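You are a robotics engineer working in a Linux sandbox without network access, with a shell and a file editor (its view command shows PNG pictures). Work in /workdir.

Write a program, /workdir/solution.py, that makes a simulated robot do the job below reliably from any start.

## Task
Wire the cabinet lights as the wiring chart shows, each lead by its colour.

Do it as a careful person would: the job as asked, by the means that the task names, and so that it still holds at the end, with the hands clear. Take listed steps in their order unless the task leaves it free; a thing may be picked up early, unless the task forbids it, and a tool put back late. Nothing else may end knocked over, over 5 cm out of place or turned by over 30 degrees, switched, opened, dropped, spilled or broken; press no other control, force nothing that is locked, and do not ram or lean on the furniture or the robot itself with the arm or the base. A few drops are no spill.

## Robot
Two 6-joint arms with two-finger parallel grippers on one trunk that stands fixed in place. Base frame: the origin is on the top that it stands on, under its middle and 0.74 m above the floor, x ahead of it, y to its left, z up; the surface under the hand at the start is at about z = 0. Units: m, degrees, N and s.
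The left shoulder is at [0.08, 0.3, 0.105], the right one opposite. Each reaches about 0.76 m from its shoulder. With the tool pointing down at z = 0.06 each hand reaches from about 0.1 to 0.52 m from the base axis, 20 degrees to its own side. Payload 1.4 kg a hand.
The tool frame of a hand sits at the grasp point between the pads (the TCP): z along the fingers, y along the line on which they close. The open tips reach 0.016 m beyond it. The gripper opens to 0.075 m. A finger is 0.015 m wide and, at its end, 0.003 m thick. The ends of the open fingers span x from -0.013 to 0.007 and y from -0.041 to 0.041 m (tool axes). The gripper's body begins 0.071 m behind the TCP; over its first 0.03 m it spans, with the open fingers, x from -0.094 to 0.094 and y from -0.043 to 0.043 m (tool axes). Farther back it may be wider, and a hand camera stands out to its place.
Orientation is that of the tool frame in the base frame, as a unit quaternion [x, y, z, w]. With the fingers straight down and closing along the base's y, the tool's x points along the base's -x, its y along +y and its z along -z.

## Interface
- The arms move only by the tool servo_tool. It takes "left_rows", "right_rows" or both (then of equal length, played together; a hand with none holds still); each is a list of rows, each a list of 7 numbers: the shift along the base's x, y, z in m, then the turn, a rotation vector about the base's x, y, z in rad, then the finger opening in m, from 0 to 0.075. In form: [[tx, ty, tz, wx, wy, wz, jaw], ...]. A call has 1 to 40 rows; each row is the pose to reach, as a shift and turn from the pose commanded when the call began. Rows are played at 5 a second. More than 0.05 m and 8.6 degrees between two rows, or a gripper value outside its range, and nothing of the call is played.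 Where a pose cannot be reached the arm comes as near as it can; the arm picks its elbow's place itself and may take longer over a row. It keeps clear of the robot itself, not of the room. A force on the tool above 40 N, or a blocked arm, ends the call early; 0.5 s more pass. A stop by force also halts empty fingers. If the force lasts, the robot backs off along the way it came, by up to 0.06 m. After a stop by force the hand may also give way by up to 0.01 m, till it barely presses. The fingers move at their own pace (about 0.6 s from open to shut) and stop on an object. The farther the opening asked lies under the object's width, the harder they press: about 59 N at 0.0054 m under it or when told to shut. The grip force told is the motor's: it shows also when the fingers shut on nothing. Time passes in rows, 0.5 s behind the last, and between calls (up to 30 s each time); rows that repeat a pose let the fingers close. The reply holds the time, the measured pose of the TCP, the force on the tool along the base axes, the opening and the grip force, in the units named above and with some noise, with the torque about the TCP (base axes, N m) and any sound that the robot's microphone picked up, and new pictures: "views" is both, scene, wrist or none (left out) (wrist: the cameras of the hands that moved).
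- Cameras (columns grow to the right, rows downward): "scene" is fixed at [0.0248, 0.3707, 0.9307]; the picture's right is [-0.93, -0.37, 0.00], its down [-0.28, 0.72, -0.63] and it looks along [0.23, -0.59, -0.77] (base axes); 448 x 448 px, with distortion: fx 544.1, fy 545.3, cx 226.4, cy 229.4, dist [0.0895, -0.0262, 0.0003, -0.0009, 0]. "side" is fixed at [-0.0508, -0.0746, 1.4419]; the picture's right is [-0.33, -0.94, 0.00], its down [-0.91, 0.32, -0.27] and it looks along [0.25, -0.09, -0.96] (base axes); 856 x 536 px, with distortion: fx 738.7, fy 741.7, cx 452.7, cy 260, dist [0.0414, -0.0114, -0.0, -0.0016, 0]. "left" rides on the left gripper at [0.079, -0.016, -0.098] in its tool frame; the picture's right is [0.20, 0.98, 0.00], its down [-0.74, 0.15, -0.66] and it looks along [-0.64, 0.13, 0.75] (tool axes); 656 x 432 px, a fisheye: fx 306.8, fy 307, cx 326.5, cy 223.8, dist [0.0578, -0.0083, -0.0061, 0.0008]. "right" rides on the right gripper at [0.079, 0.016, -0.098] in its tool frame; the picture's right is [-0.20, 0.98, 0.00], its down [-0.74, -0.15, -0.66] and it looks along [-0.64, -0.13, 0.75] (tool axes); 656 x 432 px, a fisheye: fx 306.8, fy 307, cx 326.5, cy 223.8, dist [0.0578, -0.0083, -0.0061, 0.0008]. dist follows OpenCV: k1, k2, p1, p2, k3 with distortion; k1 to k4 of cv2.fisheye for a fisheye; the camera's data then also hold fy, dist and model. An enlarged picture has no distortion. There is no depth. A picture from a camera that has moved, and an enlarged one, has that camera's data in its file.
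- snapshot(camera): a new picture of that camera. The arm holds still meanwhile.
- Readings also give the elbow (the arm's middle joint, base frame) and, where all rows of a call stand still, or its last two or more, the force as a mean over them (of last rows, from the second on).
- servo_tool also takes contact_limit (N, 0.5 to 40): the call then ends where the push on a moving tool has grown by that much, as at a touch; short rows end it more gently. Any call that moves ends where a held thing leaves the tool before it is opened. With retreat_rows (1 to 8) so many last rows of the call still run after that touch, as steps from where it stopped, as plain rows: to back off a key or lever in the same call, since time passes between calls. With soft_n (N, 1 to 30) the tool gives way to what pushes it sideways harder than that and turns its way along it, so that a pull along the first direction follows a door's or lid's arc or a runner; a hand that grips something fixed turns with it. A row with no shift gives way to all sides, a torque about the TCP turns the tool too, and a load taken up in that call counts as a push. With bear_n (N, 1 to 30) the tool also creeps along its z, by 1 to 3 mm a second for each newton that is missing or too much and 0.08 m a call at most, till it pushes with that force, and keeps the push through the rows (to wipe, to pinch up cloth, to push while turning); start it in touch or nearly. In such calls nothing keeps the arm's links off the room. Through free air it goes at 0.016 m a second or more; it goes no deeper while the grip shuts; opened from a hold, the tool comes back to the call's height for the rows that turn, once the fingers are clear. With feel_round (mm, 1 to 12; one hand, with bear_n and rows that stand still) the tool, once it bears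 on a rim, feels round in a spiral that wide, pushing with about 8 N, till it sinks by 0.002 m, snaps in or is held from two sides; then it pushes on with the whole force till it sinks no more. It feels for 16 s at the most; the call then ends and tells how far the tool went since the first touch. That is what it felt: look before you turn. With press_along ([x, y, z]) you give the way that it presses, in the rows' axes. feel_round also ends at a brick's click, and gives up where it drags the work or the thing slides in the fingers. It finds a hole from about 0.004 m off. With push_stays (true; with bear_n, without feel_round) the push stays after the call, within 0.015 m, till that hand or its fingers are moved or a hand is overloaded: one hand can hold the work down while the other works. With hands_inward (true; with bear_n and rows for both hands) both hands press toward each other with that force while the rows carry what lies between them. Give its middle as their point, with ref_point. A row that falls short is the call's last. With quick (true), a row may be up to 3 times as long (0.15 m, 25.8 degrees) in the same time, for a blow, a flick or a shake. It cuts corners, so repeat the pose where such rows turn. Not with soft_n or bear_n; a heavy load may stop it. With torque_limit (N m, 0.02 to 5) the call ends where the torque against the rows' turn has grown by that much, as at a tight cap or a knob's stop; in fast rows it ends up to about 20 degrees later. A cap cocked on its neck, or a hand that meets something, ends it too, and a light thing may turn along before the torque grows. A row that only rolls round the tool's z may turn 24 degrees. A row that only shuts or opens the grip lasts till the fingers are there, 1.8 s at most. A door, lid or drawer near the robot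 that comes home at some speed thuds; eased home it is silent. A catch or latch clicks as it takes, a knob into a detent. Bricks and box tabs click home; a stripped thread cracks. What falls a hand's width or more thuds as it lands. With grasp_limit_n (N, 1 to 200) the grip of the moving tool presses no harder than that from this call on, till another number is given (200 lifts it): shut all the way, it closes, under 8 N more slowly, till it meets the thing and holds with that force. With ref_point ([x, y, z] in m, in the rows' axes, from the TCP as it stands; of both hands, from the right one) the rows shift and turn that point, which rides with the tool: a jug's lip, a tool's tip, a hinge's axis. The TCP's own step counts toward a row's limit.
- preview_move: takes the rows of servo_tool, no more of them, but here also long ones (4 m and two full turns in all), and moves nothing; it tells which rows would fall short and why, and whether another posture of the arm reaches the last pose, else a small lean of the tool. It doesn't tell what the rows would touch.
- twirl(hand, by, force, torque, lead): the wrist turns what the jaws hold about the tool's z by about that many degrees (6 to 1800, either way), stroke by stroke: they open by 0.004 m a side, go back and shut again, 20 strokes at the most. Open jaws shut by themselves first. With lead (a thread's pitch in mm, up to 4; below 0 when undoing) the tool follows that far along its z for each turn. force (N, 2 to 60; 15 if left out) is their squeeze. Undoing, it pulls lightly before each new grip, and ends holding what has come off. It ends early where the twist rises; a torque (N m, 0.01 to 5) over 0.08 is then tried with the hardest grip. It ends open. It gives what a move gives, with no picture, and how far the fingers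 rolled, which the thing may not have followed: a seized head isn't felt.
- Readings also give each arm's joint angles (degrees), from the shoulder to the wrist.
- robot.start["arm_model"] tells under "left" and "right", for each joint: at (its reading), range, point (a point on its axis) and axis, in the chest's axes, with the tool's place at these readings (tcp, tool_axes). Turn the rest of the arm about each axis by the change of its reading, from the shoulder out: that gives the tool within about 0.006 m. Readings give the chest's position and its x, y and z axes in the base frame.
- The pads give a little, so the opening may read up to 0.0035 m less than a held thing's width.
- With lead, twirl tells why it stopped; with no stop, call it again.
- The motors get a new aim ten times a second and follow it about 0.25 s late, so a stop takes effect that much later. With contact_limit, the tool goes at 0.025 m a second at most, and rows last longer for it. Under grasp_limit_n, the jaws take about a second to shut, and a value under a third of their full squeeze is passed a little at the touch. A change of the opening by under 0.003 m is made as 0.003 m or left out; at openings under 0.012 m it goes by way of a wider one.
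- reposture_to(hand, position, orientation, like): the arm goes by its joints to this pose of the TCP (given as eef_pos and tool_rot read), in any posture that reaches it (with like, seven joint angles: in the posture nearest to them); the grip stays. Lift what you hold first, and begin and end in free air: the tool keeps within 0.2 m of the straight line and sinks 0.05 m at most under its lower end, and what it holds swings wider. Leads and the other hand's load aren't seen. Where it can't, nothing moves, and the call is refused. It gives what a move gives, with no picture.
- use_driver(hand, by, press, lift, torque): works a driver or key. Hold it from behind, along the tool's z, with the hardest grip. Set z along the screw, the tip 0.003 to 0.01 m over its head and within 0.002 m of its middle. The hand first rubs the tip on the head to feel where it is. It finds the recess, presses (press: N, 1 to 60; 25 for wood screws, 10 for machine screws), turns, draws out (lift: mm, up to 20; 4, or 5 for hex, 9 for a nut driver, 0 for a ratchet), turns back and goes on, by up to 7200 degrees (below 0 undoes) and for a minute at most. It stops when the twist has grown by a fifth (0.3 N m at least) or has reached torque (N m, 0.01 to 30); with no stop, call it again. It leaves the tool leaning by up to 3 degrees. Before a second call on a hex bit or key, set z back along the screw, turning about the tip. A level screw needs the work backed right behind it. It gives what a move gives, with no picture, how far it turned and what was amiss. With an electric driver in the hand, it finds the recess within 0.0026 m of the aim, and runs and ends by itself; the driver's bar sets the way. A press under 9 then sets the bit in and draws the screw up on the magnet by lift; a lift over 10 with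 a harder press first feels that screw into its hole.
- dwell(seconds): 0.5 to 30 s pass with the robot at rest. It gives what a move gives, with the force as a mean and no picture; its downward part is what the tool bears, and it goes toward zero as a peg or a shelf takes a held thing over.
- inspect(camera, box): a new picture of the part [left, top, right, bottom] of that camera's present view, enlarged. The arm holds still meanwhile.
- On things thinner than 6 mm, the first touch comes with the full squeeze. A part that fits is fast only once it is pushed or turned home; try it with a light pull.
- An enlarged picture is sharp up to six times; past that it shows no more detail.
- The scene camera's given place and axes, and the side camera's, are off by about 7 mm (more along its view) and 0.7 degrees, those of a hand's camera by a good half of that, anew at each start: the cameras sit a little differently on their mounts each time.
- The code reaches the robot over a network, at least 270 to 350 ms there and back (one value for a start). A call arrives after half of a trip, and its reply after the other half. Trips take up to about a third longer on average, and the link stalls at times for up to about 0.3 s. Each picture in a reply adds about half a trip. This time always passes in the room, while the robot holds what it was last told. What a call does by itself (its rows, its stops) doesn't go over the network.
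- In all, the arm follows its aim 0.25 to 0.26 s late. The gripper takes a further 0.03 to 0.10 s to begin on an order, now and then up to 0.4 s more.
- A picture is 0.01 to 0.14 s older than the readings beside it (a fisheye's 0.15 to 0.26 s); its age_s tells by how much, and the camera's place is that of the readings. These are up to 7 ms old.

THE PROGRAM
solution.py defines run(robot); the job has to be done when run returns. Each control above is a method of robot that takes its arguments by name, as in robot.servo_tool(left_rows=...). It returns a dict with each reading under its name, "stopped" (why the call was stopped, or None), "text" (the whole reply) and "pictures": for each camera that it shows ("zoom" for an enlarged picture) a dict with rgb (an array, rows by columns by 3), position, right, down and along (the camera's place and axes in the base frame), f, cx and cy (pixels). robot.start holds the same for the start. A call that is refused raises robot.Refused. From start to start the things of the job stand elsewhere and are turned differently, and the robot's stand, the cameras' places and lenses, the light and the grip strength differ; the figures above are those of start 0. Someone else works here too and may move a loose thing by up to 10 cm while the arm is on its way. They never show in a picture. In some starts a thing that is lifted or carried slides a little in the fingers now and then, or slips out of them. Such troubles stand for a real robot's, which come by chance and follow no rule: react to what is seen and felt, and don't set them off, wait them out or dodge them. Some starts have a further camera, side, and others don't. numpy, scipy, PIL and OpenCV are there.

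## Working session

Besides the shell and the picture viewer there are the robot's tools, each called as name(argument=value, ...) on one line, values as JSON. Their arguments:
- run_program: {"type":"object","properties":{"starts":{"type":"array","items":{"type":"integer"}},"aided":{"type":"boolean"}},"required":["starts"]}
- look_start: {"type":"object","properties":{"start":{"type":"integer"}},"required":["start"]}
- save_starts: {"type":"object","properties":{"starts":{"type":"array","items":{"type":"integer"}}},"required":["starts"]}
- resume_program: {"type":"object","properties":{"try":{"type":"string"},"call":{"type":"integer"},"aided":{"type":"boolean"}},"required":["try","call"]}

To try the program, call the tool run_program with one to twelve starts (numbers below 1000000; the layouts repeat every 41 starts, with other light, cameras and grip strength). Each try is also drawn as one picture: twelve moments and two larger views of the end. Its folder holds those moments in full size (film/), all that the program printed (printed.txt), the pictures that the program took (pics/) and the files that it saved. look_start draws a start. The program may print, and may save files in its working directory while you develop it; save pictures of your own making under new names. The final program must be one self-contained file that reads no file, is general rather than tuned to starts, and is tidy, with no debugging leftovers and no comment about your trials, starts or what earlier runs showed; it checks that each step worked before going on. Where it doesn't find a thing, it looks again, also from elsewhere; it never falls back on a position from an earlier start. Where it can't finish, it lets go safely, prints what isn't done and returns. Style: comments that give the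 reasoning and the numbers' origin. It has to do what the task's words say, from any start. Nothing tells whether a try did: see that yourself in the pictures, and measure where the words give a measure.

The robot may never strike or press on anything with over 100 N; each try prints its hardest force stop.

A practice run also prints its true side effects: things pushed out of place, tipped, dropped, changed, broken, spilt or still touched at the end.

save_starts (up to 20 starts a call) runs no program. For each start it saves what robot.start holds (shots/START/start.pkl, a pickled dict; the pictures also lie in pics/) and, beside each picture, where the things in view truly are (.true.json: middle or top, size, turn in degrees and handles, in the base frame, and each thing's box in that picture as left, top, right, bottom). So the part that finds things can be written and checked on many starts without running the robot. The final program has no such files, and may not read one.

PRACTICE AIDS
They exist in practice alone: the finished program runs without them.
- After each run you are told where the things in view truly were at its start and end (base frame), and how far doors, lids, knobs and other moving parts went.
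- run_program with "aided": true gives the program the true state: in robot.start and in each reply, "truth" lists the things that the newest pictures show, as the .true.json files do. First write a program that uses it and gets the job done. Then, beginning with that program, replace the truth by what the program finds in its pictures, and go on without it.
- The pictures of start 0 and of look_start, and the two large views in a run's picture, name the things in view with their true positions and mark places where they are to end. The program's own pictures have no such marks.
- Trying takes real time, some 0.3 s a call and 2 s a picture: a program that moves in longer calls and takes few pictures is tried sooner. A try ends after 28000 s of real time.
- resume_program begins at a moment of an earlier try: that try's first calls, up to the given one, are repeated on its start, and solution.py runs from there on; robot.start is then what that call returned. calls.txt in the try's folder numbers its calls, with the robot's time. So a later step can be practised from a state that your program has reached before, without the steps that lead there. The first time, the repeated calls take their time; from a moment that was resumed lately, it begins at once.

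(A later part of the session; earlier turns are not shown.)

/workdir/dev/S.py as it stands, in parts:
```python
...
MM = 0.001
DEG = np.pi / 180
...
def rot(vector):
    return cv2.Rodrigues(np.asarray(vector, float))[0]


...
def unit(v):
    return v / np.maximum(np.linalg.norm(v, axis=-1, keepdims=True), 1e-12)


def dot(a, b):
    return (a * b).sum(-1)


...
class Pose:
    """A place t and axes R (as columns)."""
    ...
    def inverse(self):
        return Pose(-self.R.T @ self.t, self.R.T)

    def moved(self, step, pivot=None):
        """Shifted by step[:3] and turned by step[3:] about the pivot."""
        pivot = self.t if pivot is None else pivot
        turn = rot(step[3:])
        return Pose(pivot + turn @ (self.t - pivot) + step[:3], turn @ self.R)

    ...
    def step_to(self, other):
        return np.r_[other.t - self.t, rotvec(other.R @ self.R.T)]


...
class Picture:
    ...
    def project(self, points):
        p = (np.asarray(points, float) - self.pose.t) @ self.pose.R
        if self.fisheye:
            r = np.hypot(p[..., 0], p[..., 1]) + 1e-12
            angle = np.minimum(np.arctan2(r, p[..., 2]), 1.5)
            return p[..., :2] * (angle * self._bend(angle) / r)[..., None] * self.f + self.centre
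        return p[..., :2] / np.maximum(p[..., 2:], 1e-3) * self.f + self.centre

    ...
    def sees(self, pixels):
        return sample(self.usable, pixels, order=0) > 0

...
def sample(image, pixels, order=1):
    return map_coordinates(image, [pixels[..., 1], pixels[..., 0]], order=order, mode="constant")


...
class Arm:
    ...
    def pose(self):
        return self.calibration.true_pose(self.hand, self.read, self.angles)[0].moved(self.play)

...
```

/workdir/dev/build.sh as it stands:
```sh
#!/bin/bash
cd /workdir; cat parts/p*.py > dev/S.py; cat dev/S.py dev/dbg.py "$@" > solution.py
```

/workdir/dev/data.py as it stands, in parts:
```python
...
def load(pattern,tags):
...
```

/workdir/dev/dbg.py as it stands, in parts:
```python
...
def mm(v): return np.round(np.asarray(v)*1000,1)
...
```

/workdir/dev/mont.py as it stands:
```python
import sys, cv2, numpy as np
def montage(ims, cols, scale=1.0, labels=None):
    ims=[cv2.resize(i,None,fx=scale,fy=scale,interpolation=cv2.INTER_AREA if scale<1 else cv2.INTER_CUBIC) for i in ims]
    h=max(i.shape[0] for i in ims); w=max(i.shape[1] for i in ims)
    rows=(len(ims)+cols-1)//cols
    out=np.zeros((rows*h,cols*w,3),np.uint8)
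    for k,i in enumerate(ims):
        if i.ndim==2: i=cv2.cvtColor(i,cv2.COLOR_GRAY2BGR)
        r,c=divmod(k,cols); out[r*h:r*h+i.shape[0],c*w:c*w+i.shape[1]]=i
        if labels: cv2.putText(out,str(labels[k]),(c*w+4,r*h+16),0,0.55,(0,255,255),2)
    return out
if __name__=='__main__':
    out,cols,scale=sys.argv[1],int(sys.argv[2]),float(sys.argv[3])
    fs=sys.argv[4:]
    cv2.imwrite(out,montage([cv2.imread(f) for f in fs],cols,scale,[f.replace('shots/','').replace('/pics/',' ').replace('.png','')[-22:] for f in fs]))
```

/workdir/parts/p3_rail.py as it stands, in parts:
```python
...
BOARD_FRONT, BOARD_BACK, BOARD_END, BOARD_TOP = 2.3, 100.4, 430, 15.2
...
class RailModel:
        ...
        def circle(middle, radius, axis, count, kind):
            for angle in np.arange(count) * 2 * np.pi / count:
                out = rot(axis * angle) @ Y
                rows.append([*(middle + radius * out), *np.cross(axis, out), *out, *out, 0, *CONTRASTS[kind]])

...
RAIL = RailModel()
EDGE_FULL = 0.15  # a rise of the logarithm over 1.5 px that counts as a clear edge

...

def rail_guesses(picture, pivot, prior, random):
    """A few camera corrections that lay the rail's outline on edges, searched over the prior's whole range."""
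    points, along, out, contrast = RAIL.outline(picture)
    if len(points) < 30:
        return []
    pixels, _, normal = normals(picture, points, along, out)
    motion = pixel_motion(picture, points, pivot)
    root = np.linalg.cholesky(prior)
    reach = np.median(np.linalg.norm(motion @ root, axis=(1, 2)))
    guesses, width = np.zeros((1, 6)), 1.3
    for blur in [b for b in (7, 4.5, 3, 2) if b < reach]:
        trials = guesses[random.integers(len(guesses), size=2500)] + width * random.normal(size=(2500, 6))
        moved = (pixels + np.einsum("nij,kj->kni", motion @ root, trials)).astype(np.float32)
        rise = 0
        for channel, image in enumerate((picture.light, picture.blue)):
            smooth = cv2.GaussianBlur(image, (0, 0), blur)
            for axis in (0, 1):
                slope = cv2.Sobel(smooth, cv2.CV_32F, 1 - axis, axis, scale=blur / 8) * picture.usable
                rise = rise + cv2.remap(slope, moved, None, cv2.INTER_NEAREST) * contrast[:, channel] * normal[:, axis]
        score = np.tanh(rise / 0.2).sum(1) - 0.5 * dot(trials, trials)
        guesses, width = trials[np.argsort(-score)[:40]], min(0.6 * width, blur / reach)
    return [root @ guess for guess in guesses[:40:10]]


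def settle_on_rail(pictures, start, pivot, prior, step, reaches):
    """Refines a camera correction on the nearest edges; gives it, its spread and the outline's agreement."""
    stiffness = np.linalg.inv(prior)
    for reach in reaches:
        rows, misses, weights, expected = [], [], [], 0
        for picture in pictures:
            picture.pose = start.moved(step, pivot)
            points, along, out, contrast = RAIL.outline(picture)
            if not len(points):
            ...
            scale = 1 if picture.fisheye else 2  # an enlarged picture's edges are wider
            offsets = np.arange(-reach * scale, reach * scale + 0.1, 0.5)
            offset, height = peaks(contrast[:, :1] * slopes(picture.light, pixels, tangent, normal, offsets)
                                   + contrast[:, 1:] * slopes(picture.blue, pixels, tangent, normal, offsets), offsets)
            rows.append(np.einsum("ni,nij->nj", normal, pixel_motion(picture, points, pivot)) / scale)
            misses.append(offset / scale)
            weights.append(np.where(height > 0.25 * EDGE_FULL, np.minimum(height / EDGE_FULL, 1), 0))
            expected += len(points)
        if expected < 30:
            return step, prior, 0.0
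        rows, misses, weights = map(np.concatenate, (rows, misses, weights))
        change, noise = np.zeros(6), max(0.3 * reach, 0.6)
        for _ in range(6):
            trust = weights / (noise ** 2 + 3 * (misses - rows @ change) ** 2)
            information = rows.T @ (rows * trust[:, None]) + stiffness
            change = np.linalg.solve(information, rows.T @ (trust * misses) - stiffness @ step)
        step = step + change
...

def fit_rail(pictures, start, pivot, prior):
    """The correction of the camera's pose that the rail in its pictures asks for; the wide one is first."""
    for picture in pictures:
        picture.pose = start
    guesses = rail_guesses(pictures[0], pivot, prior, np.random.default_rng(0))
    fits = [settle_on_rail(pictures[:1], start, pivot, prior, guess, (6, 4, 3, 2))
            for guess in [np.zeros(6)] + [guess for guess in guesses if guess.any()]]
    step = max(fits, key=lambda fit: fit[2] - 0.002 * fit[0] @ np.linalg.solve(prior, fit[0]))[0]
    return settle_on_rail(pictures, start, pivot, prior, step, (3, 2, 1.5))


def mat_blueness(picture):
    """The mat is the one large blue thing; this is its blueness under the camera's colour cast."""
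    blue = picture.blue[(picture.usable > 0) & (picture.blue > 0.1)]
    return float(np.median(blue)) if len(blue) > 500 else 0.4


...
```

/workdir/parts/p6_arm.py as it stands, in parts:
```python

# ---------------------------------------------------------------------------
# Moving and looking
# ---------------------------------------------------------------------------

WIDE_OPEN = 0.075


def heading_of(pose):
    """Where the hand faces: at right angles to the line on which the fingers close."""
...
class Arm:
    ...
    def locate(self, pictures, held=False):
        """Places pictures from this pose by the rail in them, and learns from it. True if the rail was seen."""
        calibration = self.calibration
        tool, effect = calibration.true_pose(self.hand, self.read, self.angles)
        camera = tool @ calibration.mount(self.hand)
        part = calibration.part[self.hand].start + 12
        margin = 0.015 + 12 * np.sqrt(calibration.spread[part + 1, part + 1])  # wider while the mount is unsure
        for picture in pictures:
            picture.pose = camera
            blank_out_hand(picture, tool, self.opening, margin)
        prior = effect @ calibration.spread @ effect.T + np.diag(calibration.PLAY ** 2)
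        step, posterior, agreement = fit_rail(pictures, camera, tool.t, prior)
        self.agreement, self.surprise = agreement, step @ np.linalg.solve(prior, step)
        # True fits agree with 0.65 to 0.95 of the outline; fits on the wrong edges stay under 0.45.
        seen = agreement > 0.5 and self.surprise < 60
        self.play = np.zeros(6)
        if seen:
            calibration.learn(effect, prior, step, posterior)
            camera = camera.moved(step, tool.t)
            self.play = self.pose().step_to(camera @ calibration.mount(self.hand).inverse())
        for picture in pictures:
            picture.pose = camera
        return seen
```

View /workdir/dev/m.png

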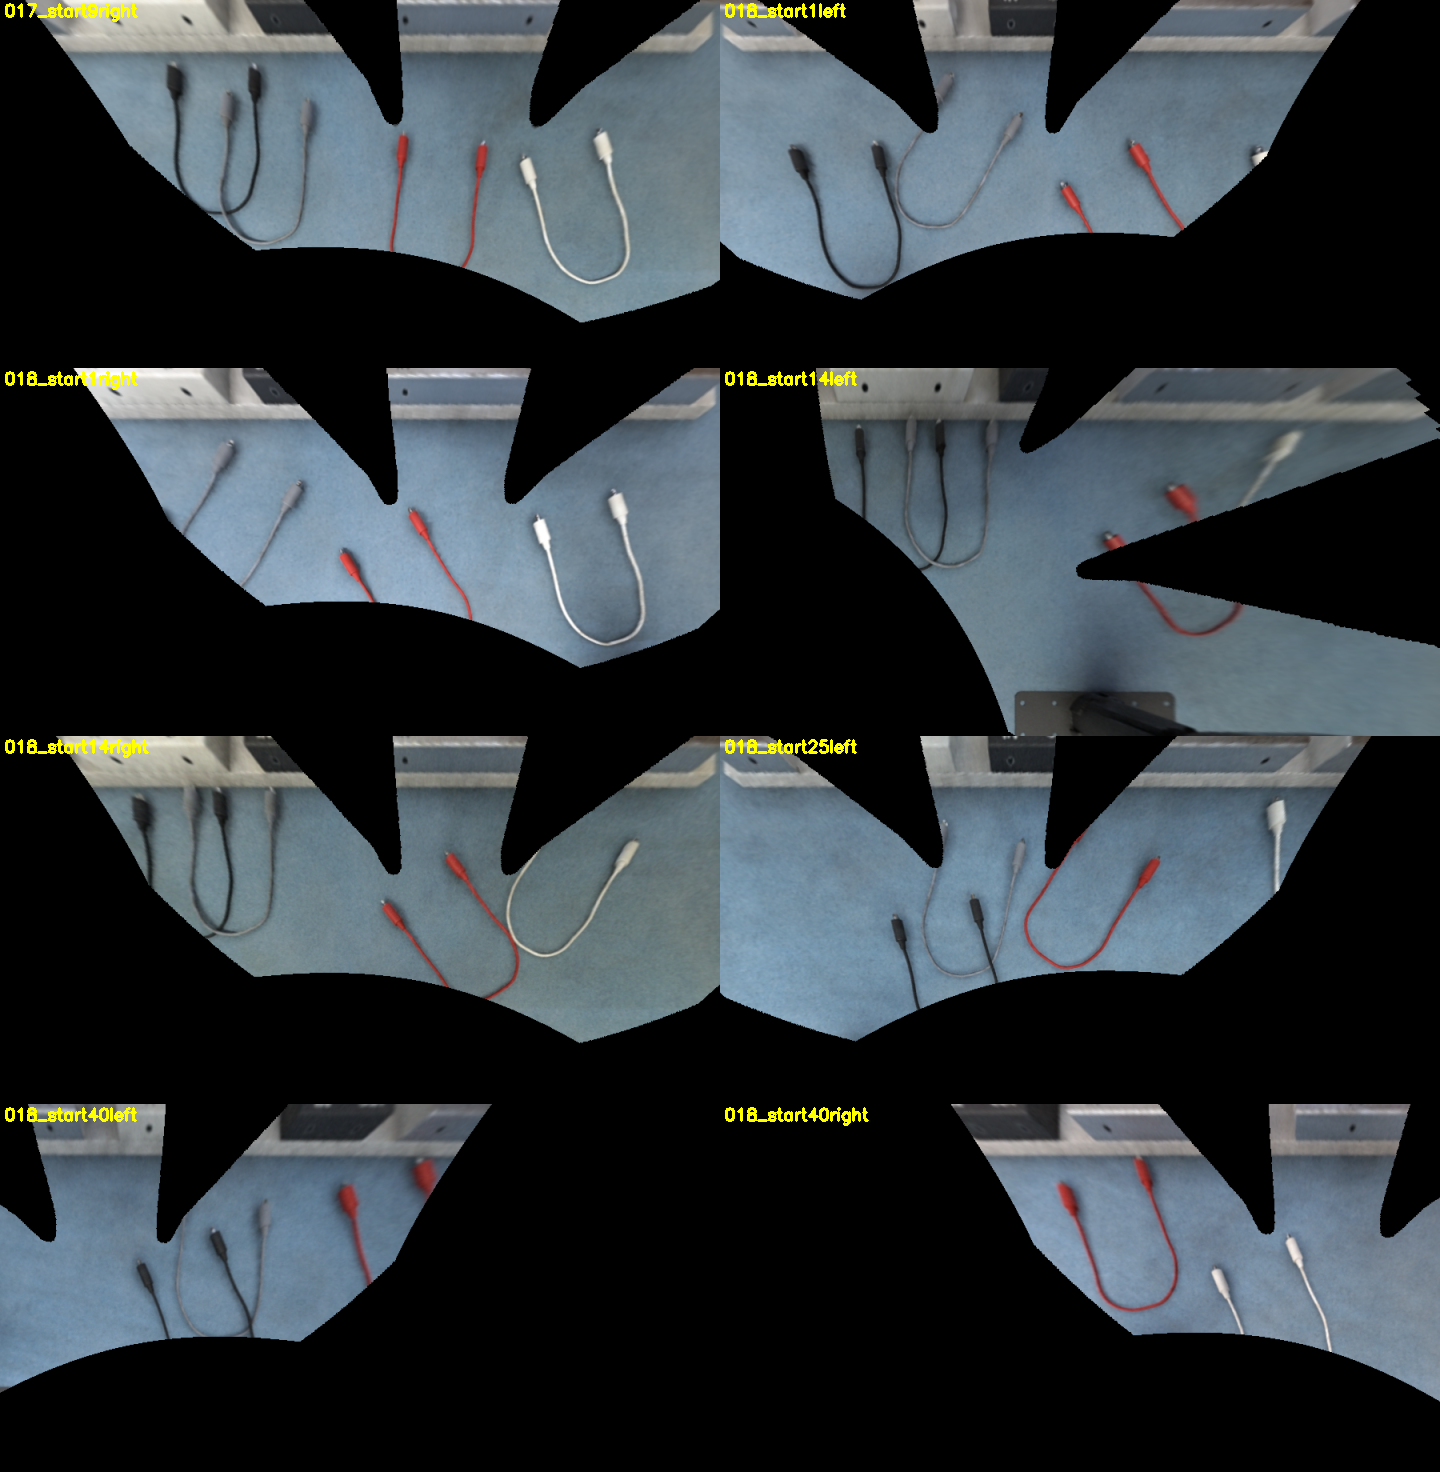

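```bash
cd /workdir; cat > dev/t10.py <<'E'
from data import *
from mont import montage
import matplotlib; matplotlib.use('Agg')
import matplotlib.pyplot as plt
S={c:[] for c in('black','grey','red','white')}; B=[]
for r,n,ps,tool,T in load('01[78]*',('survey','hover')):
    p=ps[0]; log=np.log(cv2.GaussianBlur(p.rgb.astype(np.float32),(0,0),0.7)+12)
    for c,P in T:
        if np.linalg.norm(P.t[:2]-p.pose.t[:2])>0.28: continue
        g=np.stack(np.meshgrid(np.arange(-22,-1),np.arange(-10,11),0),-1).reshape(-1,3)*MM
        px=p.project(P(g))
        a=np.linspace(0,6.28,60); ring=p.project(P(np.c_[-12+30*np.cos(a),22*np.sin(a),0*a-6]*MM))
        if not p.sees(px).all(): continue
        ring=ring[p.sees(ring)]
        f=lambda q: np.stack([sample(log[...,k],q) for k in range(3)],-1)
        bg=np.median(f(ring),0); v=f(px)-bg
        d=v[:,0]-v[:,2]+(0 if c=='grey' else np.abs(v.mean(1))); v=v[d>np.percentile(d,70)]
        m=np.median(v,0); S[c].append([m.mean(),m[2]-m[0],m[1]-(m[0]+m[2])/2,bg[2]-bg[0],bg.mean()])
for c in S:
    a=np.array(S[c]); print(c,len(a)); print(np.percentile(a,[0,10,50,90,100],axis=0).T)
E
python dev/t10.py 2>&1 | tail -30
```

```text
Traceback (most recent call last):
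  File "/workdir/dev/t10.py", line 3, in <module>
    import matplotlib; matplotlib.use('Agg')
    ^^^^^^^^^^^^^^^^^
ModuleNotFoundError: No module named 'matplotlib'
```

```bash
cd /workdir; sed -i '/matplotlib/d' dev/t10.py; python dev/t10.py 2>&1 | tail -30
```

```text
black 28
[[-1.27 -1.07 -0.91 -0.79 -0.72]
 [-0.31 -0.26 -0.24 -0.15 -0.01]
 [-0.06 -0.05 -0.04 -0.04 -0.03]
 [ 0.02  0.19  0.26  0.35  0.36]
 [ 4.41  4.68  4.92  5.03  5.12]]
grey 35
[[-0.13 -0.11 -0.04  0.04  0.1 ]
 [-0.26 -0.24 -0.2  -0.12 -0.09]
 [-0.05 -0.04 -0.04 -0.02 -0.01]
 [ 0.07  0.13  0.26  0.34  0.37]
 [ 4.44  4.72  4.92  5.06  5.08]]
red 23
[[-1.   -0.7  -0.49 -0.38 -0.21]
 [-1.45 -1.36 -1.24 -1.07 -0.8 ]
 [-0.5  -0.49 -0.46 -0.41 -0.31]
 [ 0.15  0.18  0.21  0.32  0.39]
 [ 4.65  4.81  4.95  5.08  5.17]]
white 22
[[-0.35 -0.07  0.56  0.63  0.69]
 [-0.36 -0.34 -0.27 -0.08  0.03]
 [-0.04 -0.03 -0.02 -0.01  0.01]
 [ 0.14  0.19  0.26  0.31  0.39]
 [ 4.59  4.69  4.9   5.02  5.04]]
```

```bash
cd /workdir; python - <<'E'
s=open('parts/p3_rail.py').read()
a=s.index('EDGE_FULL = 0.15'); b=s.index('def mat_blueness')
fit=s[a:b]; s=s[:a]+'\n\n'+s[b:]
open('parts/p3_rail.py','w').write(s)
fit=fit.replace('def rail_guesses(picture,','def outline_guesses(model, picture,').replace("lay the rail's outline","lay the model's outline").replace('RAIL.outline','model.outline')
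fit=fit.replace('def settle_on_rail(pictures,','def settle_outline(model, pictures,').replace('def fit_rail(pictures,','def fit_outline(model, pictures,')
fit=fit.replace('rail_guesses(pictures[0]','outline_guesses(model, pictures[0]').replace('settle_on_rail(pictures','settle_outline(model, pictures').replace('len(points) < 30','len(points) < 20').replace('expected < 30','expected < 20')
fit=fit.replace("that the rail in its pictures asks for; the wide one is first","that the model in its pictures asks for; searched in the first")
open('parts/p2b_fit.py','w').write('''

# ---------------------------------------------------------------------------
# Fitting a thing's outline to pictures
# ---------------------------------------------------------------------------
# The camera's pose is given, and corrected, in the frame of the thing.

'''+fit.rstrip()+'\n')
s=open('parts/p6_arm.py').read().replace('fit_rail(pictures','fit_outline(RAIL, pictures'); open('parts/p6_arm.py','w').write(s)
E
mv parts/p2_calib.py parts/p2a_calib.py
cat > parts/p4_plug.py <<'E'


# ---------------------------------------------------------------------------
# The plugs
# ---------------------------------------------------------------------------
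# A plug's frame: the origin is the middle of the body's front face, x runs out along the barrel.

COLOURS = ("black", "grey", "red", "white")
PLUG_RADIUS, BODY_LENGTH, BARREL_LENGTH = 6 * MM, 24 * MM, 10 * MM
PLUG_TIP, PLUG_MIDDLE = X * BARREL_LENGTH, -X * BODY_LENGTH / 2


def lathe(profile):
    """Points on the rings of a turned solid; the profile lists x and radius in mm."""
    angles = np.arange(32) * np.pi / 16
    return np.array([(x, r * np.cos(a), r * np.sin(a)) for x, r in profile for a in angles]) * MM


class PlugModel:
    """The outline of a plug of one colour against the mat."""

    BODY = lathe([(0, 5.1), (-0.3, 5.65), (-1, 5.9), (-23, 5.9), (-23.7, 5.65), (-24, 5.1)])
    SLEEVE = lathe([(-24, 4.2), (-36, 2.9)])
    BARREL = lathe([(0, 2.75), (8.6, 2.75), (9.6, 2.3), (10, 1.6)])
    CABLE = lathe([(-35, 2.6), (-50, 4.5)])  # where it may be: it only hides
    # Every plug is less blue than the mat; black and white ones differ in lightness too.
    CONTRAST = {"black": (0.7, 0.7), "grey": (0.0, 2.0), "red": (0.0, 0.7), "white": (-0.7, 1.2)}

    def __init__(self, colour):
        self.contrast = self.CONTRAST[colour]

    def outline(self, picture):
        parts = self.BODY, self.SLEEVE, self.BARREL, self.CABLE
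        pixels = [picture.project(part).astype(np.float32) for part in parts]
        hulls = [cv2.convexHull(part, returnPoints=False)[:, 0] for part in pixels]
        points, along, out = [], [], []
        for k in (0, 1):
            corners = parts[k][hulls[k]]
            corners = np.r_[corners, corners[:1]]
            way = np.r_[0, np.cumsum(np.linalg.norm(np.diff(picture.project(corners), axis=0), axis=1))]
            marks = np.linspace(0, way[-1], 90 if k == 0 else 40, endpoint=False)
            before, here, after = (np.stack([np.interp(marks + d, way[:-1], corners[:-1, i], period=way[-1])
                                             for i in range(3)], -1) for d in (-way[-1] / 200, 0, way[-1] / 200))
            free = picture.sees(picture.project(here))
            for other in set(range(4)) - {k}:
                hull = pixels[other][hulls[other]]
                free &= [cv2.pointPolygonTest(hull, pixel.tolist(), True) < -1 for pixel in picture.project(here)]
            side = unit(np.cross(after - before, here - picture.pose.t))
            points.append(here[free])
            along.append(unit(after - before)[free])
            out.append((side * np.sign(dot(side, here - parts[k].mean(0)))[:, None])[free])
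        points = np.concatenate(points)
        return points, np.concatenate(along), np.concatenate(out), np.tile(self.contrast, (len(points), 1))


def fit_plug(colour, pictures, plug, spread, pivot=PLUG_MIDDLE):
    """A plug's pose, refined within this spread (shift and turn in its own axes), and the outline's agreement."""
    camera = pictures[0].pose
    start = plug.inverse() @ camera
    step, _, agreement = fit_outline(PlugModel(colour), pictures, start, pivot, np.diag(np.square(spread)))
    for picture in pictures:
        picture.pose = camera
    return camera @ start.moved(step, pivot).inverse(), agreement


def ramp(values, low, high):
    return np.clip((values - low) / (high - low), 0, 1)


class TableView:
    """A picture laid flat on the table before the rail, a millimetre a cell, and sorted by colour."""

    RANGE = 300  # cells from the camera; farther off the view is too slanted

    def __init__(self, picture):
        self.picture = picture
        self.corner = np.round(picture.pose.t[:2] / MM) - self.RANGE
        cells = np.moveaxis(np.indices((2 * self.RANGE,) * 2), 0, -1)
        places = np.dstack([(cells + self.corner) * MM, np.full(cells.shape[:2], PLUG_RADIUS)])
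        pixels = picture.project(places).astype(np.float32)
        light, blue, usable = (cv2.remap(image, pixels, None, cv2.INTER_LINEAR)
                               for image in (picture.light, picture.blue, picture.usable))
        on_board = (places[..., 0] > -3 * MM) & (np.abs(places[..., 1]) < (BOARD_END + 10) * MM)
        near = np.linalg.norm(cells - self.RANGE, axis=-1) < self.RANGE
        self.seen = (usable > 0) & ~on_board & near

        # The mat's own look, which light and shade change from place to place, is a wide
        # mean over what is most like it.
        mat = self.seen & (blue > np.percentile(blue[self.seen], 70) - 0.15 if self.seen.any() else False)
        for _ in range(3):
            share = cv2.blur(mat.astype(np.float32), (51, 51)) + 1e-4
            lighter, greyer = light - cv2.blur(light * mat, (51, 51)) / share, cv2.blur(blue * mat, (51, 51)) / share - blue
            mat = self.seen & (share > 0.05) & (np.abs(lighter) < 0.25) & (greyer < 0.07)
        self.seen &= share > 0.25

        # Against the mat, in logarithms: black is 0.9 darker, white 0.55 lighter, grey as light as the
        # mat; these three are 0.1 to 0.3 less blue, and red 1.2. The limits lie about half way.
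        red = ramp(greyer, 0.45, 0.8)
        black, white = ramp(-lighter, 0.35, 0.65) * (1 - red), ramp(lighter, 0.15, 0.35) * (1 - red)
        fringes = cv2.dilate(np.maximum(red, np.maximum(black, white)), np.ones((3, 3)))
        grey = ramp(greyer, 0.04, 0.12) * (1 - fringes)
        self.maps = {name: (layer * self.seen).astype(np.float32)
                     for name, layer in zip(COLOURS, (black, grey, red, white))}

    def read(self, layer, points):
        return sample(layer, (points[..., :2] / MM - self.corner)[..., ::-1])

    def plugs(self, colour):
        """The loose plugs of a colour, each as a score (1 at best) and a pose."""
        layer, seen = self.maps[colour], self.seen.astype(np.float32)
        spread = cv2.dilate(layer, np.ones((3, 3)))  # a cable may bend away a little
        thick = cv2.filter2D(layer, -1, DISC / DISC.sum())
        found = []
        for _ in range(8):
            cell = np.array(np.unravel_index(thick.argmax(), thick.shape))
            if thick[tuple(cell)] < 0.55:
                break
            cv2.circle(thick, cell[::-1].tolist(), 16, 0, -1)
            middle, headings, shifts = (cell + self.corner) * MM, np.arange(0, 360, 12) * DEG, 2.5 * MM * GRID
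            for _ in range(2):
                def mean(layer, zone):
                    turned = np.einsum("hij,nj->hni", [rot(Z * h)[:2, :2] for h in headings], zone)
                    return self.read(layer, middle + shifts[:, None, None] + turned).mean(-1)

                body, tail = mean(layer, ZONES["body"]), mean(spread, ZONES["cable"]) + mean(layer, ZONES["sleeve"])
                head = mean(spread, -ZONES["cable"]) + mean(layer, -ZONES["sleeve"])
                score = (0.8 * body + 0.2 * (tail - head) - 0.7 * mean(layer, ZONES["beside"])
                         - 0.3 * np.minimum(head, 1) ** 2 - 0.3 * (1 - mean(seen, ZONES["beside"])))
                i, j = np.unravel_index(score.argmax(), score.shape)
                middle, heading = middle + shifts[i], headings[j]
                headings, shifts = heading + np.arange(-9, 10, 3) * DEG, 0.7 * MM * GRID
            R = rot(Z * heading)
            plug = Pose(np.r_[middle, PLUG_RADIUS] - R @ PLUG_MIDDLE, R)
            if score[i, j] > 0.35 and body[i, j] > 0.55:
                found.append((float(score[i, j]), plug))
        found.sort(key=lambda pair: -pair[0])
        return [pair for k, pair in enumerate(found)
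                if all(np.linalg.norm(pair[1](PLUG_MIDDLE) - better(PLUG_MIDDLE)) > 12 * MM for _, better in found[:k])]


def zone(xs, ys):
    return np.array([(x, y) for x in xs for y in ys]) * MM


GRID = zone(range(-3, 4), range(-3, 4)) / MM
DISC = cv2.getStructuringElement(cv2.MORPH_ELLIPSE, (11, 11)).astype(np.float32)
# What a plug covers and leaves free, seen from above, counted from the middle of its body.
ZONES = {"body": zone(range(-10, 11, 4), (-4, -1.5, 1.5, 4)), "sleeve": zone((-22, -19, -16), (-2.5, 0, 2.5)),
         "cable": zone(range(-40, -26, 3), (0,)), "beside": zone(range(-18, 19, 6), (-11, 11))}
E
dev/build.sh; cat > dev/t11.py <<'E'
from data import *
from mont import montage
import time,sys
ims=[];lab=[];E=[]
for r,n,ps,tool,T in load(sys.argv[1],('survey','hover')):
    t0=time.time(); V=TableView(ps[0]); out=[]
    for c in COLOURS:
        F=V.plugs(c); used=set()
        for cc,P in T:
            if cc!=c: continue
            d=[np.linalg.norm(f(PLUG_MIDDLE)-P(PLUG_MIDDLE)) for s,f in F]
            vis=V.read(V.seen.astype(np.float32),P(np.array([[0,0,0],[-24,0,0],[-12,8,0],[-12,-8,0]])*MM)).min()>0.5
            if d and min(d)<0.02:
                k=int(np.argmin(d)); used.add(k); a=P.step_to(F[k][1])[5]/DEG; E.append((c,F[k][0],a))
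                if abs(a)>12: out.append(f'{c} ANG {a:.0f} s{F[k][0]:.2f} vis{vis}')
            elif vis: out.append(f'{c} MISS {P.t[:2]}')
        out+=[f'{c} FALSE {F[k][0]:.2f} {F[k][1].t[:2]}' for k in range(len(F)) if k not in used]
    if out:
        print(r,n['tag'],n['n'],out,round(time.time()-t0,2))
        m=V.maps; im=np.dstack([m['grey']+m['white'],m['black']+m['white'],m['red']+m['white']])*200+V.seen[...,None]*40
        ims.append(np.clip(im,0,255).astype(np.uint8)[::-1,::-1]); lab.append(f"{r} {n['n']}")
for c in COLOURS:
    e=np.array([x[1:] for x in E if x[0]==c]); print(c,len(e),np.percentile(e[:,0],[0,10,50]),np.percentile(abs(e[:,1]),[50,90]))
if ims: cv2.imwrite('dev/m.png',montage(ims[:9],3,0.8,lab))
E
python dev/t11.py '01[78]*'
```

```text
017_start9 survey 3 ['grey ANG 174 s0.95 visTrue', 'grey FALSE 1.18 [-0.07  0.07]', 'white ANG -173 s0.95 visTrue', 'white FALSE 1.11 [-0.11 -0.3 ]'] 0.29
017_start9 hover 9 ['black FALSE 0.99 [-0.07  0.14]', 'black FALSE 0.94 [-0.07  0.23]', 'black FALSE 0.89 [-0.09  0.35]', 'black FALSE 0.79 [-0.02  0.42]', 'grey ANG 179 s0.96 visTrue', 'grey FALSE 0.95 [-0.05  0.16]', 'grey FALSE 0.52 [0.03 0.47]'] 0.23
017_start9 hover 24 ['black FALSE 1.05 [-0.07  0.22]', 'black FALSE 0.91 [-0.09  0.35]', 'black FALSE 0.87 [-0.08  0.14]', 'black FALSE 0.71 [-0.05  0.38]', 'grey ANG -174 s0.97 visTrue', 'grey FALSE 1.19 [-0.07  0.06]', 'grey FALSE 0.63 [-0.01  0.12]'] 0.24
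017_start9 hover 37 ['black ANG -165 s1.03 visTrue', 'black FALSE 1.03 [-0.02  0.14]', 'black FALSE 0.84 [-0.07  0.15]', 'black FALSE 0.77 [-0.15  0.12]', 'grey ANG -179 s0.88 visTrue', 'grey ANG -168 s0.97 visTrue', 'grey FALSE 1.19 [-0.06  0.07]', 'grey FALSE 1.12 [-0.05  0.17]', 'grey FALSE 0.75 [-0.01 -0.01]', 'grey FALSE 0.64 [-0.01  0.1 ]', 'red ANG 170 s0.98 visTrue', 'red ANG 164 s1.02 visTrue', 'red FALSE 1.20 [-0.12 -0.16]', 'red FALSE 1.13 [-0.11 -0.06]', 'white FALSE 0.91 [-0.19 -0.22]', 'white FALSE 0.82 [-0.23 -0.23]', 'white FALSE 0.80 [-0.22 -0.22]'] 0.39
017_start9 hover 50 ['grey FALSE 0.67 [-0.01 -0.3 ]', 'red ANG -158 s0.94 visTrue', 'red ANG -166 s1.03 visTrue', 'red FALSE 1.20 [-0.12 -0.15]', 'red FALSE 1.04 [-0.11 -0.05]', 'white ANG 171 s0.97 visTrue', 'white ANG 166 s1.02 visTrue', 'white FALSE 1.20 [-0.1 -0.3]', 'white FALSE 1.13 [-0.14 -0.21]'] 0.27
018_start1 survey 3 ['black FALSE 0.89 [-0.17  0.24]', 'grey ANG 171 s0.92 visTrue', 'grey ANG -173 s0.96 visTrue', 'grey FALSE 1.19 [-0.08  0.07]', 'grey FALSE 1.16 [-0.03  0.16]'] 0.21
018_start1 survey 5 ['black FALSE 0.92 [-0.17  0.25]', 'black FALSE 0.90 [-0.17  0.33]', 'grey ANG -177 s0.92 visTrue', 'grey FALSE 0.99 [-0.03  0.16]'] 0.27
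018_start1 survey 11 ['white FALSE 0.86 [-0.17 -0.23]'] 0.17
018_start1 survey 13 ['grey ANG 174 s0.96 visTrue', 'grey FALSE 1.13 [-0.08  0.08]', 'white FALSE 0.96 [-0.14 -0.33]'] 0.23
018_start1 hover 19 ['black ANG 170 s0.95 visTrue', 'black ANG 166 s1.01 visTrue', 'black FALSE 1.20 [-0.12  0.25]', 'black FALSE 1.15 [-0.13  0.35]', 'black FALSE 0.85 [-0.18  0.24]', 'grey ANG -169 s0.99 visTrue', 'grey FALSE 1.01 [-0.03  0.16]', 'grey FALSE 0.79 [-0.01  0.31]', 'grey FALSE 0.78 [-0.01  0.33]', 'grey FALSE 0.73 [-0.01  0.27]', 'grey FALSE 0.67 [-0.01  0.15]'] 0.27
018_start1 hover 35 ['black FALSE 0.83 [-0.09  0.09]', 'grey ANG 173 s0.95 visTrue', 'grey ANG -177 s0.97 visTrue', 'grey FALSE 1.20 [-0.08  0.07]', 'grey FALSE 1.10 [-0.03  0.16]'] 0.19
018_start1 hover 49 ['black FALSE 0.81 [-0.12 -0.08]', 'black FALSE 0.74 [-0.17  0.  ]', 'grey FALSE 0.82 [-0.01 -0.41]', 'grey FALSE 0.71 [-0.02 -0.31]', 'grey FALSE 0.69 [-0.02 -0.33]', 'grey FALSE 0.66 [-0.01 -0.28]', 'grey FALSE 0.65 [-0.02 -0.35]', 'red ANG -152 s0.83 visFalse', 'red ANG -170 s1.10 visTrue', 'red FALSE 1.18 [-0.12 -0.06]', 'red FALSE 0.89 [-0.17  0.03]', 'white FALSE 0.97 [-0.14 -0.33]'] 0.35
018_start14 survey 3 ['black FALSE 0.80 [-0.04  0.17]', 'grey FALSE 0.80 [-0.08  0.12]', 'grey FALSE 0.59 [-0.01  0.35]'] 0.29
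018_start14 survey 5 ['black FALSE 0.95 [-0.05  0.18]', 'black FALSE 0.92 [-0.35 -0.03]', 'black FALSE 0.90 [-0.06  0.27]', 'black FALSE 0.76 [-0.35  0.02]', 'black FALSE 0.65 [-0.35 -0.02]', 'black FALSE 0.64 [-0.35  0.08]', 'grey FALSE 0.96 [-0.06  0.11]', 'grey FALSE 0.82 [-0.09  0.12]'] 0.43
018_start14 survey 11 ['red FALSE 0.97 [-0.18 -0.06]', 'white ANG 28 s0.42 visFalse', 'white MISS [-0.05 -0.33]', 'white FALSE 1.19 [-0.07 -0.34]'] 0.27
018_start14 survey 13 ['grey FALSE 0.93 [-0.03  0.11]', 'white FALSE 0.90 [-0.09 -0.33]'] 0.28
018_start14 hover 19 ['black FALSE 0.99 [-0.05  0.18]', 'black FALSE 0.92 [-0.06  0.27]', 'black FALSE 0.84 [-0.07  0.17]', 'black FALSE 0.83 [-0.09  0.18]', 'black FALSE 0.78 [-0.13  0.17]', 'grey FALSE 0.86 [-0.07  0.12]', 'grey FALSE 0.75 [-0.06  0.21]', 'grey FALSE 0.60 [-0.    0.09]'] 0.43
018_start14 hover 33 ['black FALSE 1.01 [-0.06  0.18]', 'black FALSE 0.94 [-0.07  0.28]', 'grey FALSE 0.88 [-0.05  0.12]', 'grey FALSE 0.86 [-0.06  0.21]', 'grey FALSE 0.85 [-0.06  0.11]'] 0.41
018_start14 hover 49 ['white MISS [-0.06 -0.34]', 'white FALSE 1.20 [-0.08 -0.35]', 'white FALSE 0.92 [-0.06 -0.24]'] 0.17
018_start25 survey 3 ['black FALSE 0.88 [-0.18  0.12]', 'black FALSE 0.78 [-0.23  0.11]', 'grey FALSE 0.97 [-0.12  0.08]', 'grey FALSE 0.94 [-0.09  0.18]'] 0.32
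018_start25 survey 5 ['black FALSE 0.92 [-0.21  0.22]', 'grey ANG 20 s0.51 visTrue', 'grey FALSE 0.94 [-0.11  0.08]', 'red FALSE 0.91 [-0.13 -0.08]'] 0.23
018_start25 survey 11 ['white FALSE 0.91 [-0.06 -0.35]'] 0.12
018_start25 survey 13 ['black FALSE 0.94 [-0.18  0.12]', 'grey FALSE 0.95 [-0.12  0.08]'] 0.21
018_start25 hover 19 ['black FALSE 1.02 [-0.18  0.13]', 'black FALSE 0.93 [-0.21  0.22]', 'black FALSE 0.73 [-0.23  0.11]', 'grey FALSE 1.02 [-0.1   0.17]', 'grey FALSE 0.98 [-0.11  0.08]', 'red FALSE 1.02 [-0.06 -0.  ]', 'white FALSE 0.87 [-0.01  0.17]', 'white FALSE 0.65 [-0.01  0.11]'] 0.29
018_start25 hover 35 ['grey FALSE 0.94 [-0.09  0.18]', 'grey FALSE 0.94 [-0.11  0.08]', 'red FALSE 1.11 [-0.08  0.01]'] 0.17
018_start25 hover 49 ['red ANG -94 s0.48 visFalse', 'red ANG 92 s0.37 visFalse', 'white FALSE 0.97 [-0.05 -0.35]', 'white FALSE 0.96 [-0.06 -0.24]', 'white FALSE 0.39 [ 0.02 -0.44]'] 0.23
018_start40 survey 3 ['black FALSE 0.91 [-0.14  0.16]', 'black FALSE 0.60 [-0.3   0.51]', 'grey ANG 164 s0.94 visTrue', 'grey FALSE 1.19 [-0.06  0.12]'] 0.21
018_start40 survey 5 ['black FALSE 0.90 [-0.3  -0.09]', 'black FALSE 0.90 [-0.31 -0.08]', 'black FALSE 0.73 [-0.3   0.03]', 'black FALSE 0.70 [-0.3  -0.04]', 'black FALSE 0.60 [-0.36 -0.06]', 'black FALSE 0.58 [-0.31  0.03]', 'grey ANG 167 s0.99 visTrue', 'grey FALSE 1.17 [-0.06  0.12]', 'grey FALSE 0.97 [-0.08  0.22]', 'red FALSE 0.90 [-0.08  0.  ]'] 0.3
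018_start40 survey 13 ['grey FALSE 0.89 [-0.11  0.11]', 'red FALSE 0.93 [-0.05 -0.09]', 'white FALSE 0.91 [-0.15 -0.28]'] 0.31
018_start40 hover 19 ['black FALSE 1.04 [-0.14  0.17]', 'black FALSE 0.95 [-0.17  0.25]', 'grey ANG 163 s0.99 visTrue', 'grey FALSE 1.20 [-0.06  0.11]', 'grey FALSE 0.94 [-0.09  0.22]', 'grey FALSE 0.65 [-0.01  0.14]', 'grey FALSE 0.63 [-0.01  0.07]', 'grey FALSE 0.60 [-0.01  0.12]', 'white FALSE 0.61 [-0.01  0.15]'] 0.3
018_start40 hover 34 ['black FALSE 0.93 [-0.14  0.17]', 'black FALSE 0.80 [-0.15  0.17]', 'grey FALSE 0.99 [-0.11  0.12]', 'grey FALSE 0.96 [-0.09  0.22]', 'red FALSE 0.94 [-0.04  0.01]', 'red FALSE 0.92 [-0.11  0.01]', 'red FALSE 0.85 [-0.09  0.01]'] 0.43
018_start40 hover 48 ['grey FALSE 0.83 [-0.01 -0.23]', 'grey FALSE 0.70 [-0.02 -0.32]', 'grey FALSE 0.65 [-0.01 -0.36]', 'grey FALSE 0.63 [-0.02 -0.26]', 'grey FALSE 0.50 [-0.01 -0.12]', 'red FALSE 0.91 [-0.06  0.01]', 'white FALSE 0.98 [-0.15 -0.27]', 'white FALSE 0.94 [-0.19 -0.18]'] 0.24
black 32 [0.95 1.03 1.19] [1.9 5.7]
grey 38 [0.51 0.86 1.  ] [  5.42 175.13]
red 29 [0.37 0.89 1.2 ] [  2.45 164.14]
white 22 [0.42 0.97 1.18] [  4.52 151.82]
```

View /workdir/dev/m.png

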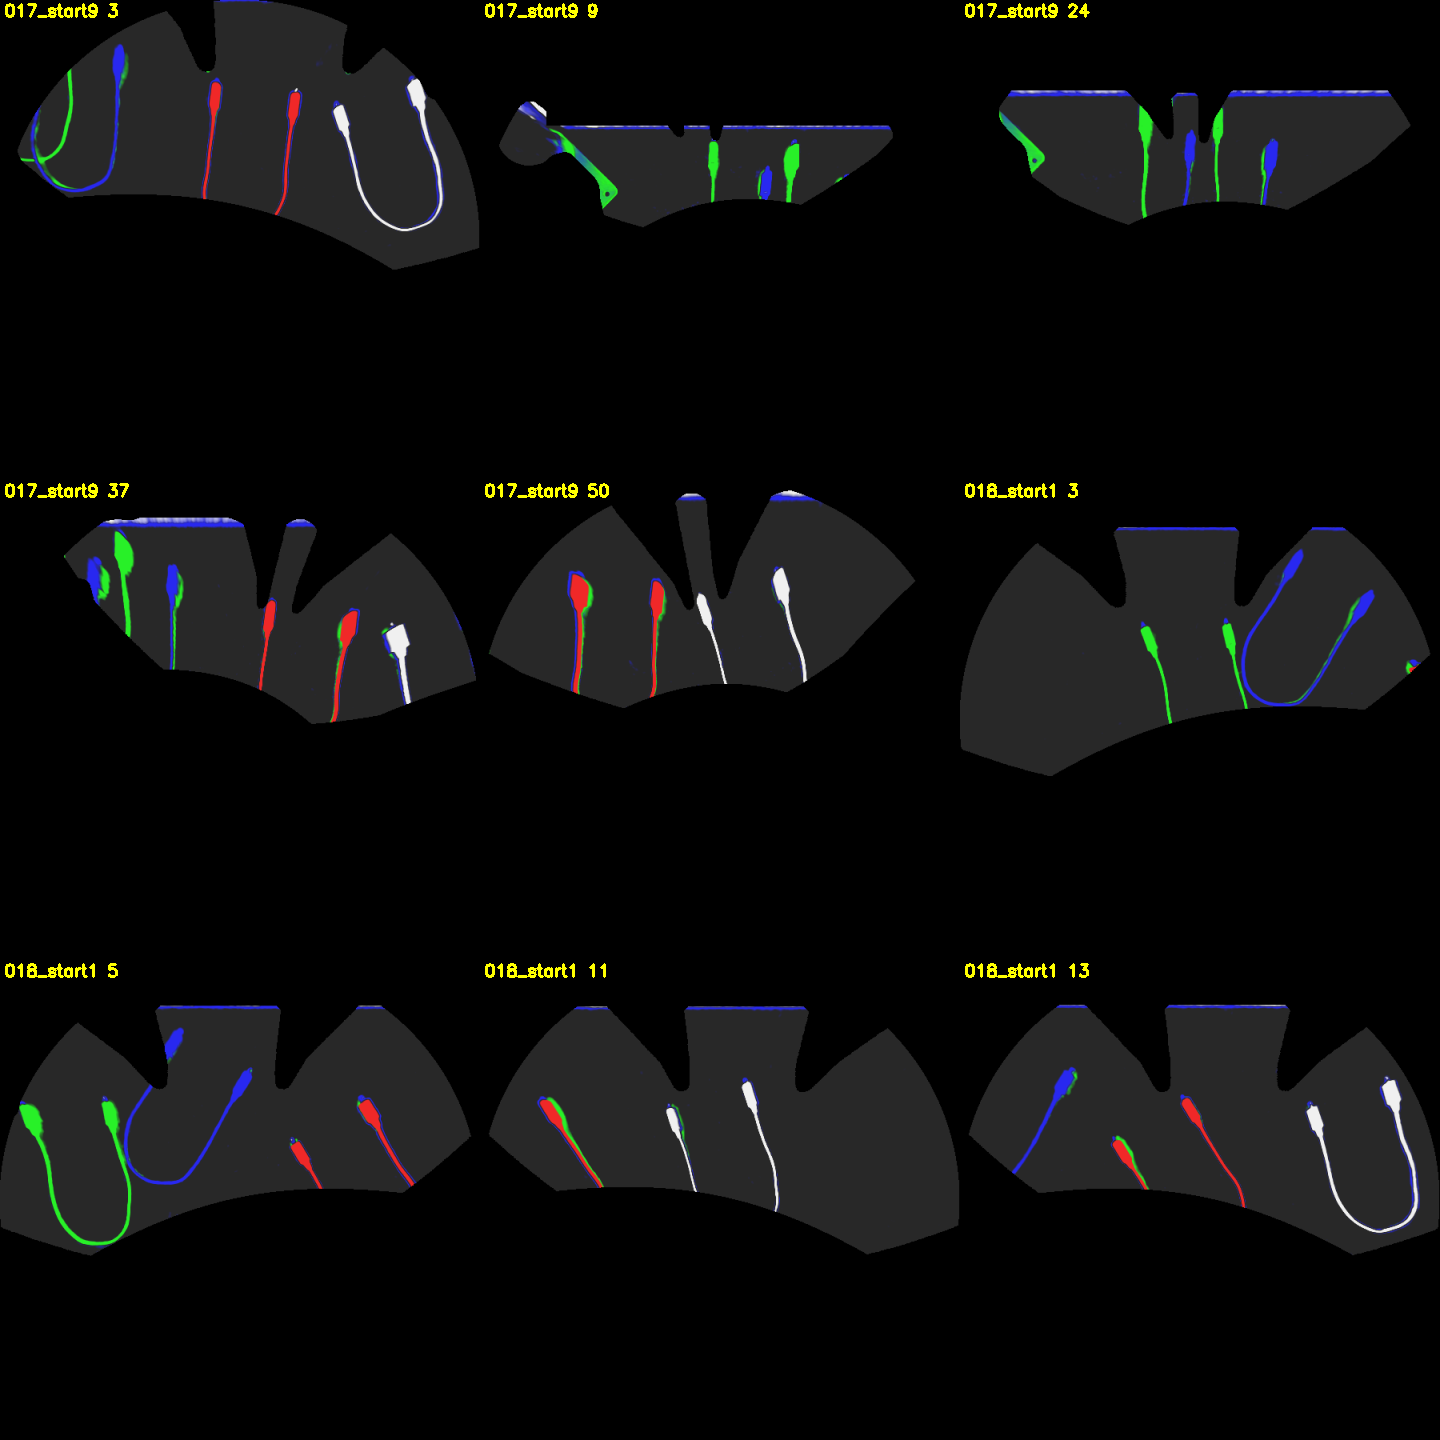

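```bash
cd /workdir; python - <<'E'
s=open('parts/p4_plug.py').read()
a=s.index('class TableView')
s=s[:a]+'''def zone(xs, ys):
    return np.array([(x, y) for x in xs for y in ys]) * MM


class TableView:
    """A picture laid flat on the table before the rail, a millimetre a cell, and sorted by colour."""

    RANGE = 320  # cells from the camera's foot
    # Strips along a plug, counted from the middle of its body: on it, and just clear of it.
    BODY, BESIDE = zone(range(-10, 11, 4), (3.2, 4.2)), zone(range(-14, 15, 4), (10,))
    SLEEVE, CABLE, NECK = zone((-22, -19, -16), (-2, 0, 2)), zone(range(-41, -26, 3), (0,)), zone((-31, -27, -23), (6,))

    def __init__(self, picture):
        self.eye = eye = picture.pose.t
        self.corner = np.round(eye[:2] / MM) - self.RANGE
        cells = np.moveaxis(np.indices((2 * self.RANGE,) * 2), 0, -1)
        places = np.dstack([(cells + self.corner) * MM, np.full(cells.shape[:2], PLUG_RADIUS)])
        pixels = picture.project(places).astype(np.float32)
        light, blue, usable = (cv2.remap(image, pixels, None, cv2.INTER_LINEAR)
                               for image in (picture.light, picture.blue, picture.usable))
        ground = eye + (places - eye) * eye[2] / (eye[2] - PLUG_RADIUS)
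        on_board = (ground[..., 0] > 0) & (np.abs(ground[..., 1]) < (BOARD_END + 10) * MM)
        steep = np.linalg.norm(places - eye, axis=-1) < 2.1 * eye[2]  # flatter views smear a plug too much
        self.seen = (usable > 0) & ~on_board & steep

        # The mat's own look, which light and shade change from place to place, is a wide
        # mean over what is most like it.
        mat = self.seen & (blue > (np.percentile(blue[self.seen], 70) if self.seen.any() else 0) - 0.15)
        for _ in range(3):
            share = cv2.blur(mat.astype(np.float32), (51, 51)) + 0.02
            mat_light, mat_blue = ((cv2.blur(image * mat, (51, 51)) + 0.02 * (image * mat).sum() / max(mat.sum(), 1))
                                   / share for image in (light, blue))
            lighter, greyer = light - mat_light, mat_blue - blue
            mat = self.seen & (np.abs(lighter) < 0.25) & (greyer < 0.07)

        # Against the mat, in logarithms: black is 0.9 darker, white 0.55 lighter, grey as light as the
        # mat; these three are 0.1 to 0.3 less blue, and red 1.2. The limits lie about half way.
        red = ramp(greyer, 0.45, 0.8)
        black, white = ramp(-lighter, 0.4, 0.7) * (1 - red), ramp(lighter, 0.15, 0.35) * (1 - red)
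        fringes = cv2.dilate(np.maximum(red, np.maximum(black, white)), np.ones((3, 3)))
        grey = ramp(greyer, 0.04, 0.12) * (1 - fringes)
        self.maps = {name: (layer * self.seen).astype(np.float32)
                     for name, layer in zip(COLOURS, (black, grey, red, white))}

    def read(self, layer, points):
        return sample(layer, (points[..., :2] / MM - self.corner)[..., ::-1])

    def match(self, layer, wide, middles, headings):
        """How much like a plug the layer is at each of these places and headings: 1 at best."""
        view = np.r_[middles.mean(0), PLUG_RADIUS] - self.eye
        axis = np.c_[np.cos(headings), np.sin(headings), 0 * headings]
        across = unit(np.cross(axis, view))
        across = across - view * across[:, 2:] / view[2]  # a round thing seen aslant lies wider on the table

        def mean(image, strip):
            offsets = strip[:, :1] * axis[:, None, :2] + strip[:, 1:] * across[:, None, :2]
            return self.read(image, middles[:, None, None] + offsets).mean(-1)

        def sides(image, strip):
            return np.array([mean(image, strip * [1, side]) for side in (-1, 1)])

        tail, head = mean(wide, self.CABLE), mean(wide, -self.CABLE)
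        unseen = 1 - sides(self.seen.astype(np.float32), self.BESIDE).min(0)
        return (0.7 * sides(layer, self.BODY).min(0) + 0.2 * tail - 0.3 * head - 0.2 * unseen
                + 0.1 * (mean(layer, self.SLEEVE) - mean(layer, -self.SLEEVE))
                - 0.4 * sides(layer, self.BESIDE).max(0) - 0.3 * sides(layer, self.NECK).mean(0))

    def plugs(self, colour):
        """The loose plugs of a colour, each as its score and its pose, best first."""
        layer = self.maps[colour]
        wide = cv2.dilate(layer, np.ones((3, 3)))  # a cable may bend away a little
        thick = cv2.GaussianBlur(layer, (0, 0), 4.5)
        grid, found = zone(range(-3, 4), range(-3, 4)), []
        for _ in range(10):
            cell = np.array(np.unravel_index(thick.argmax(), thick.shape))
            if thick[tuple(cell)] < 0.5:
                break
            cv2.circle(thick, cell[::-1].tolist(), 18, 0, -1)
            middle, heading = (cell + self.corner) * MM, 0.0
            for gap, turns in ((2.0, np.arange(0, 360, 12)), (0.7, np.arange(-9, 10, 3))):
                middles, headings = middle + gap * grid, heading + turns * DEG
                scores = self.match(layer, wide, middles, headings)
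                i, j = np.unravel_index(scores.argmax(), scores.shape)
                middle, heading = middles[i], headings[j]
            if scores[i, j] > 0.45:
                R = rot(Z * heading)
                found.append((float(scores[i, j]), Pose(np.r_[middle, PLUG_RADIUS] - R @ PLUG_MIDDLE, R)))
        found.sort(key=lambda pair: -pair[0])
        return [(score, plug) for k, (score, plug) in enumerate(found)
                if not any(overlap(plug, better) for _, better in found[:k])]


def overlap(plug, other):
    """Whether two plugs would lie in each other."""
    line = np.outer(np.linspace(-30 * MM, 0, 7), X)
    return np.linalg.norm(plug(line)[:, None] - other(line), axis=-1).min() < 8 * MM
'''
open('parts/p4_plug.py','w').write(s)
E
dev/build.sh; sed -i 's/min(d)<0.02:/min(d)<0.025:/' dev/t11.py; python dev/t11.py '01[78]*'
```

```text
017_start9 hover 9 ['grey ANG -178 s0.74 visTrue'] 0.36
018_start14 survey 5 ['black MISS [-0.02  0.28]', 'black MISS [-0.01  0.18]', 'grey MISS [-0.01  0.21]'] 0.46
018_start25 survey 5 ['grey MISS [-0.05  0.16]'] 0.29
018_start25 survey 11 ['grey FALSE 0.74 [-0.08  0.01]'] 0.27
018_start25 hover 19 ['grey FALSE 0.56 [-0.08  0.17]'] 0.23
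018_start40 survey 5 ['black MISS [-0.1   0.18]', 'black FALSE 0.47 [-0.38 -0.1 ]', 'grey FALSE 0.83 [-0.05 -0.09]', 'grey FALSE 0.63 [-0.14 -0.12]'] 0.47
black 32 [0.45 0.87 1.  ] [1.51 2.7 ]
grey 38 [0.46 0.7  0.94] [2.16 7.52]
red 27 [0.82 0.94 1.  ] [1.48 4.38]
white 24 [0.82 0.9  0.99] [1.62 4.56]
```

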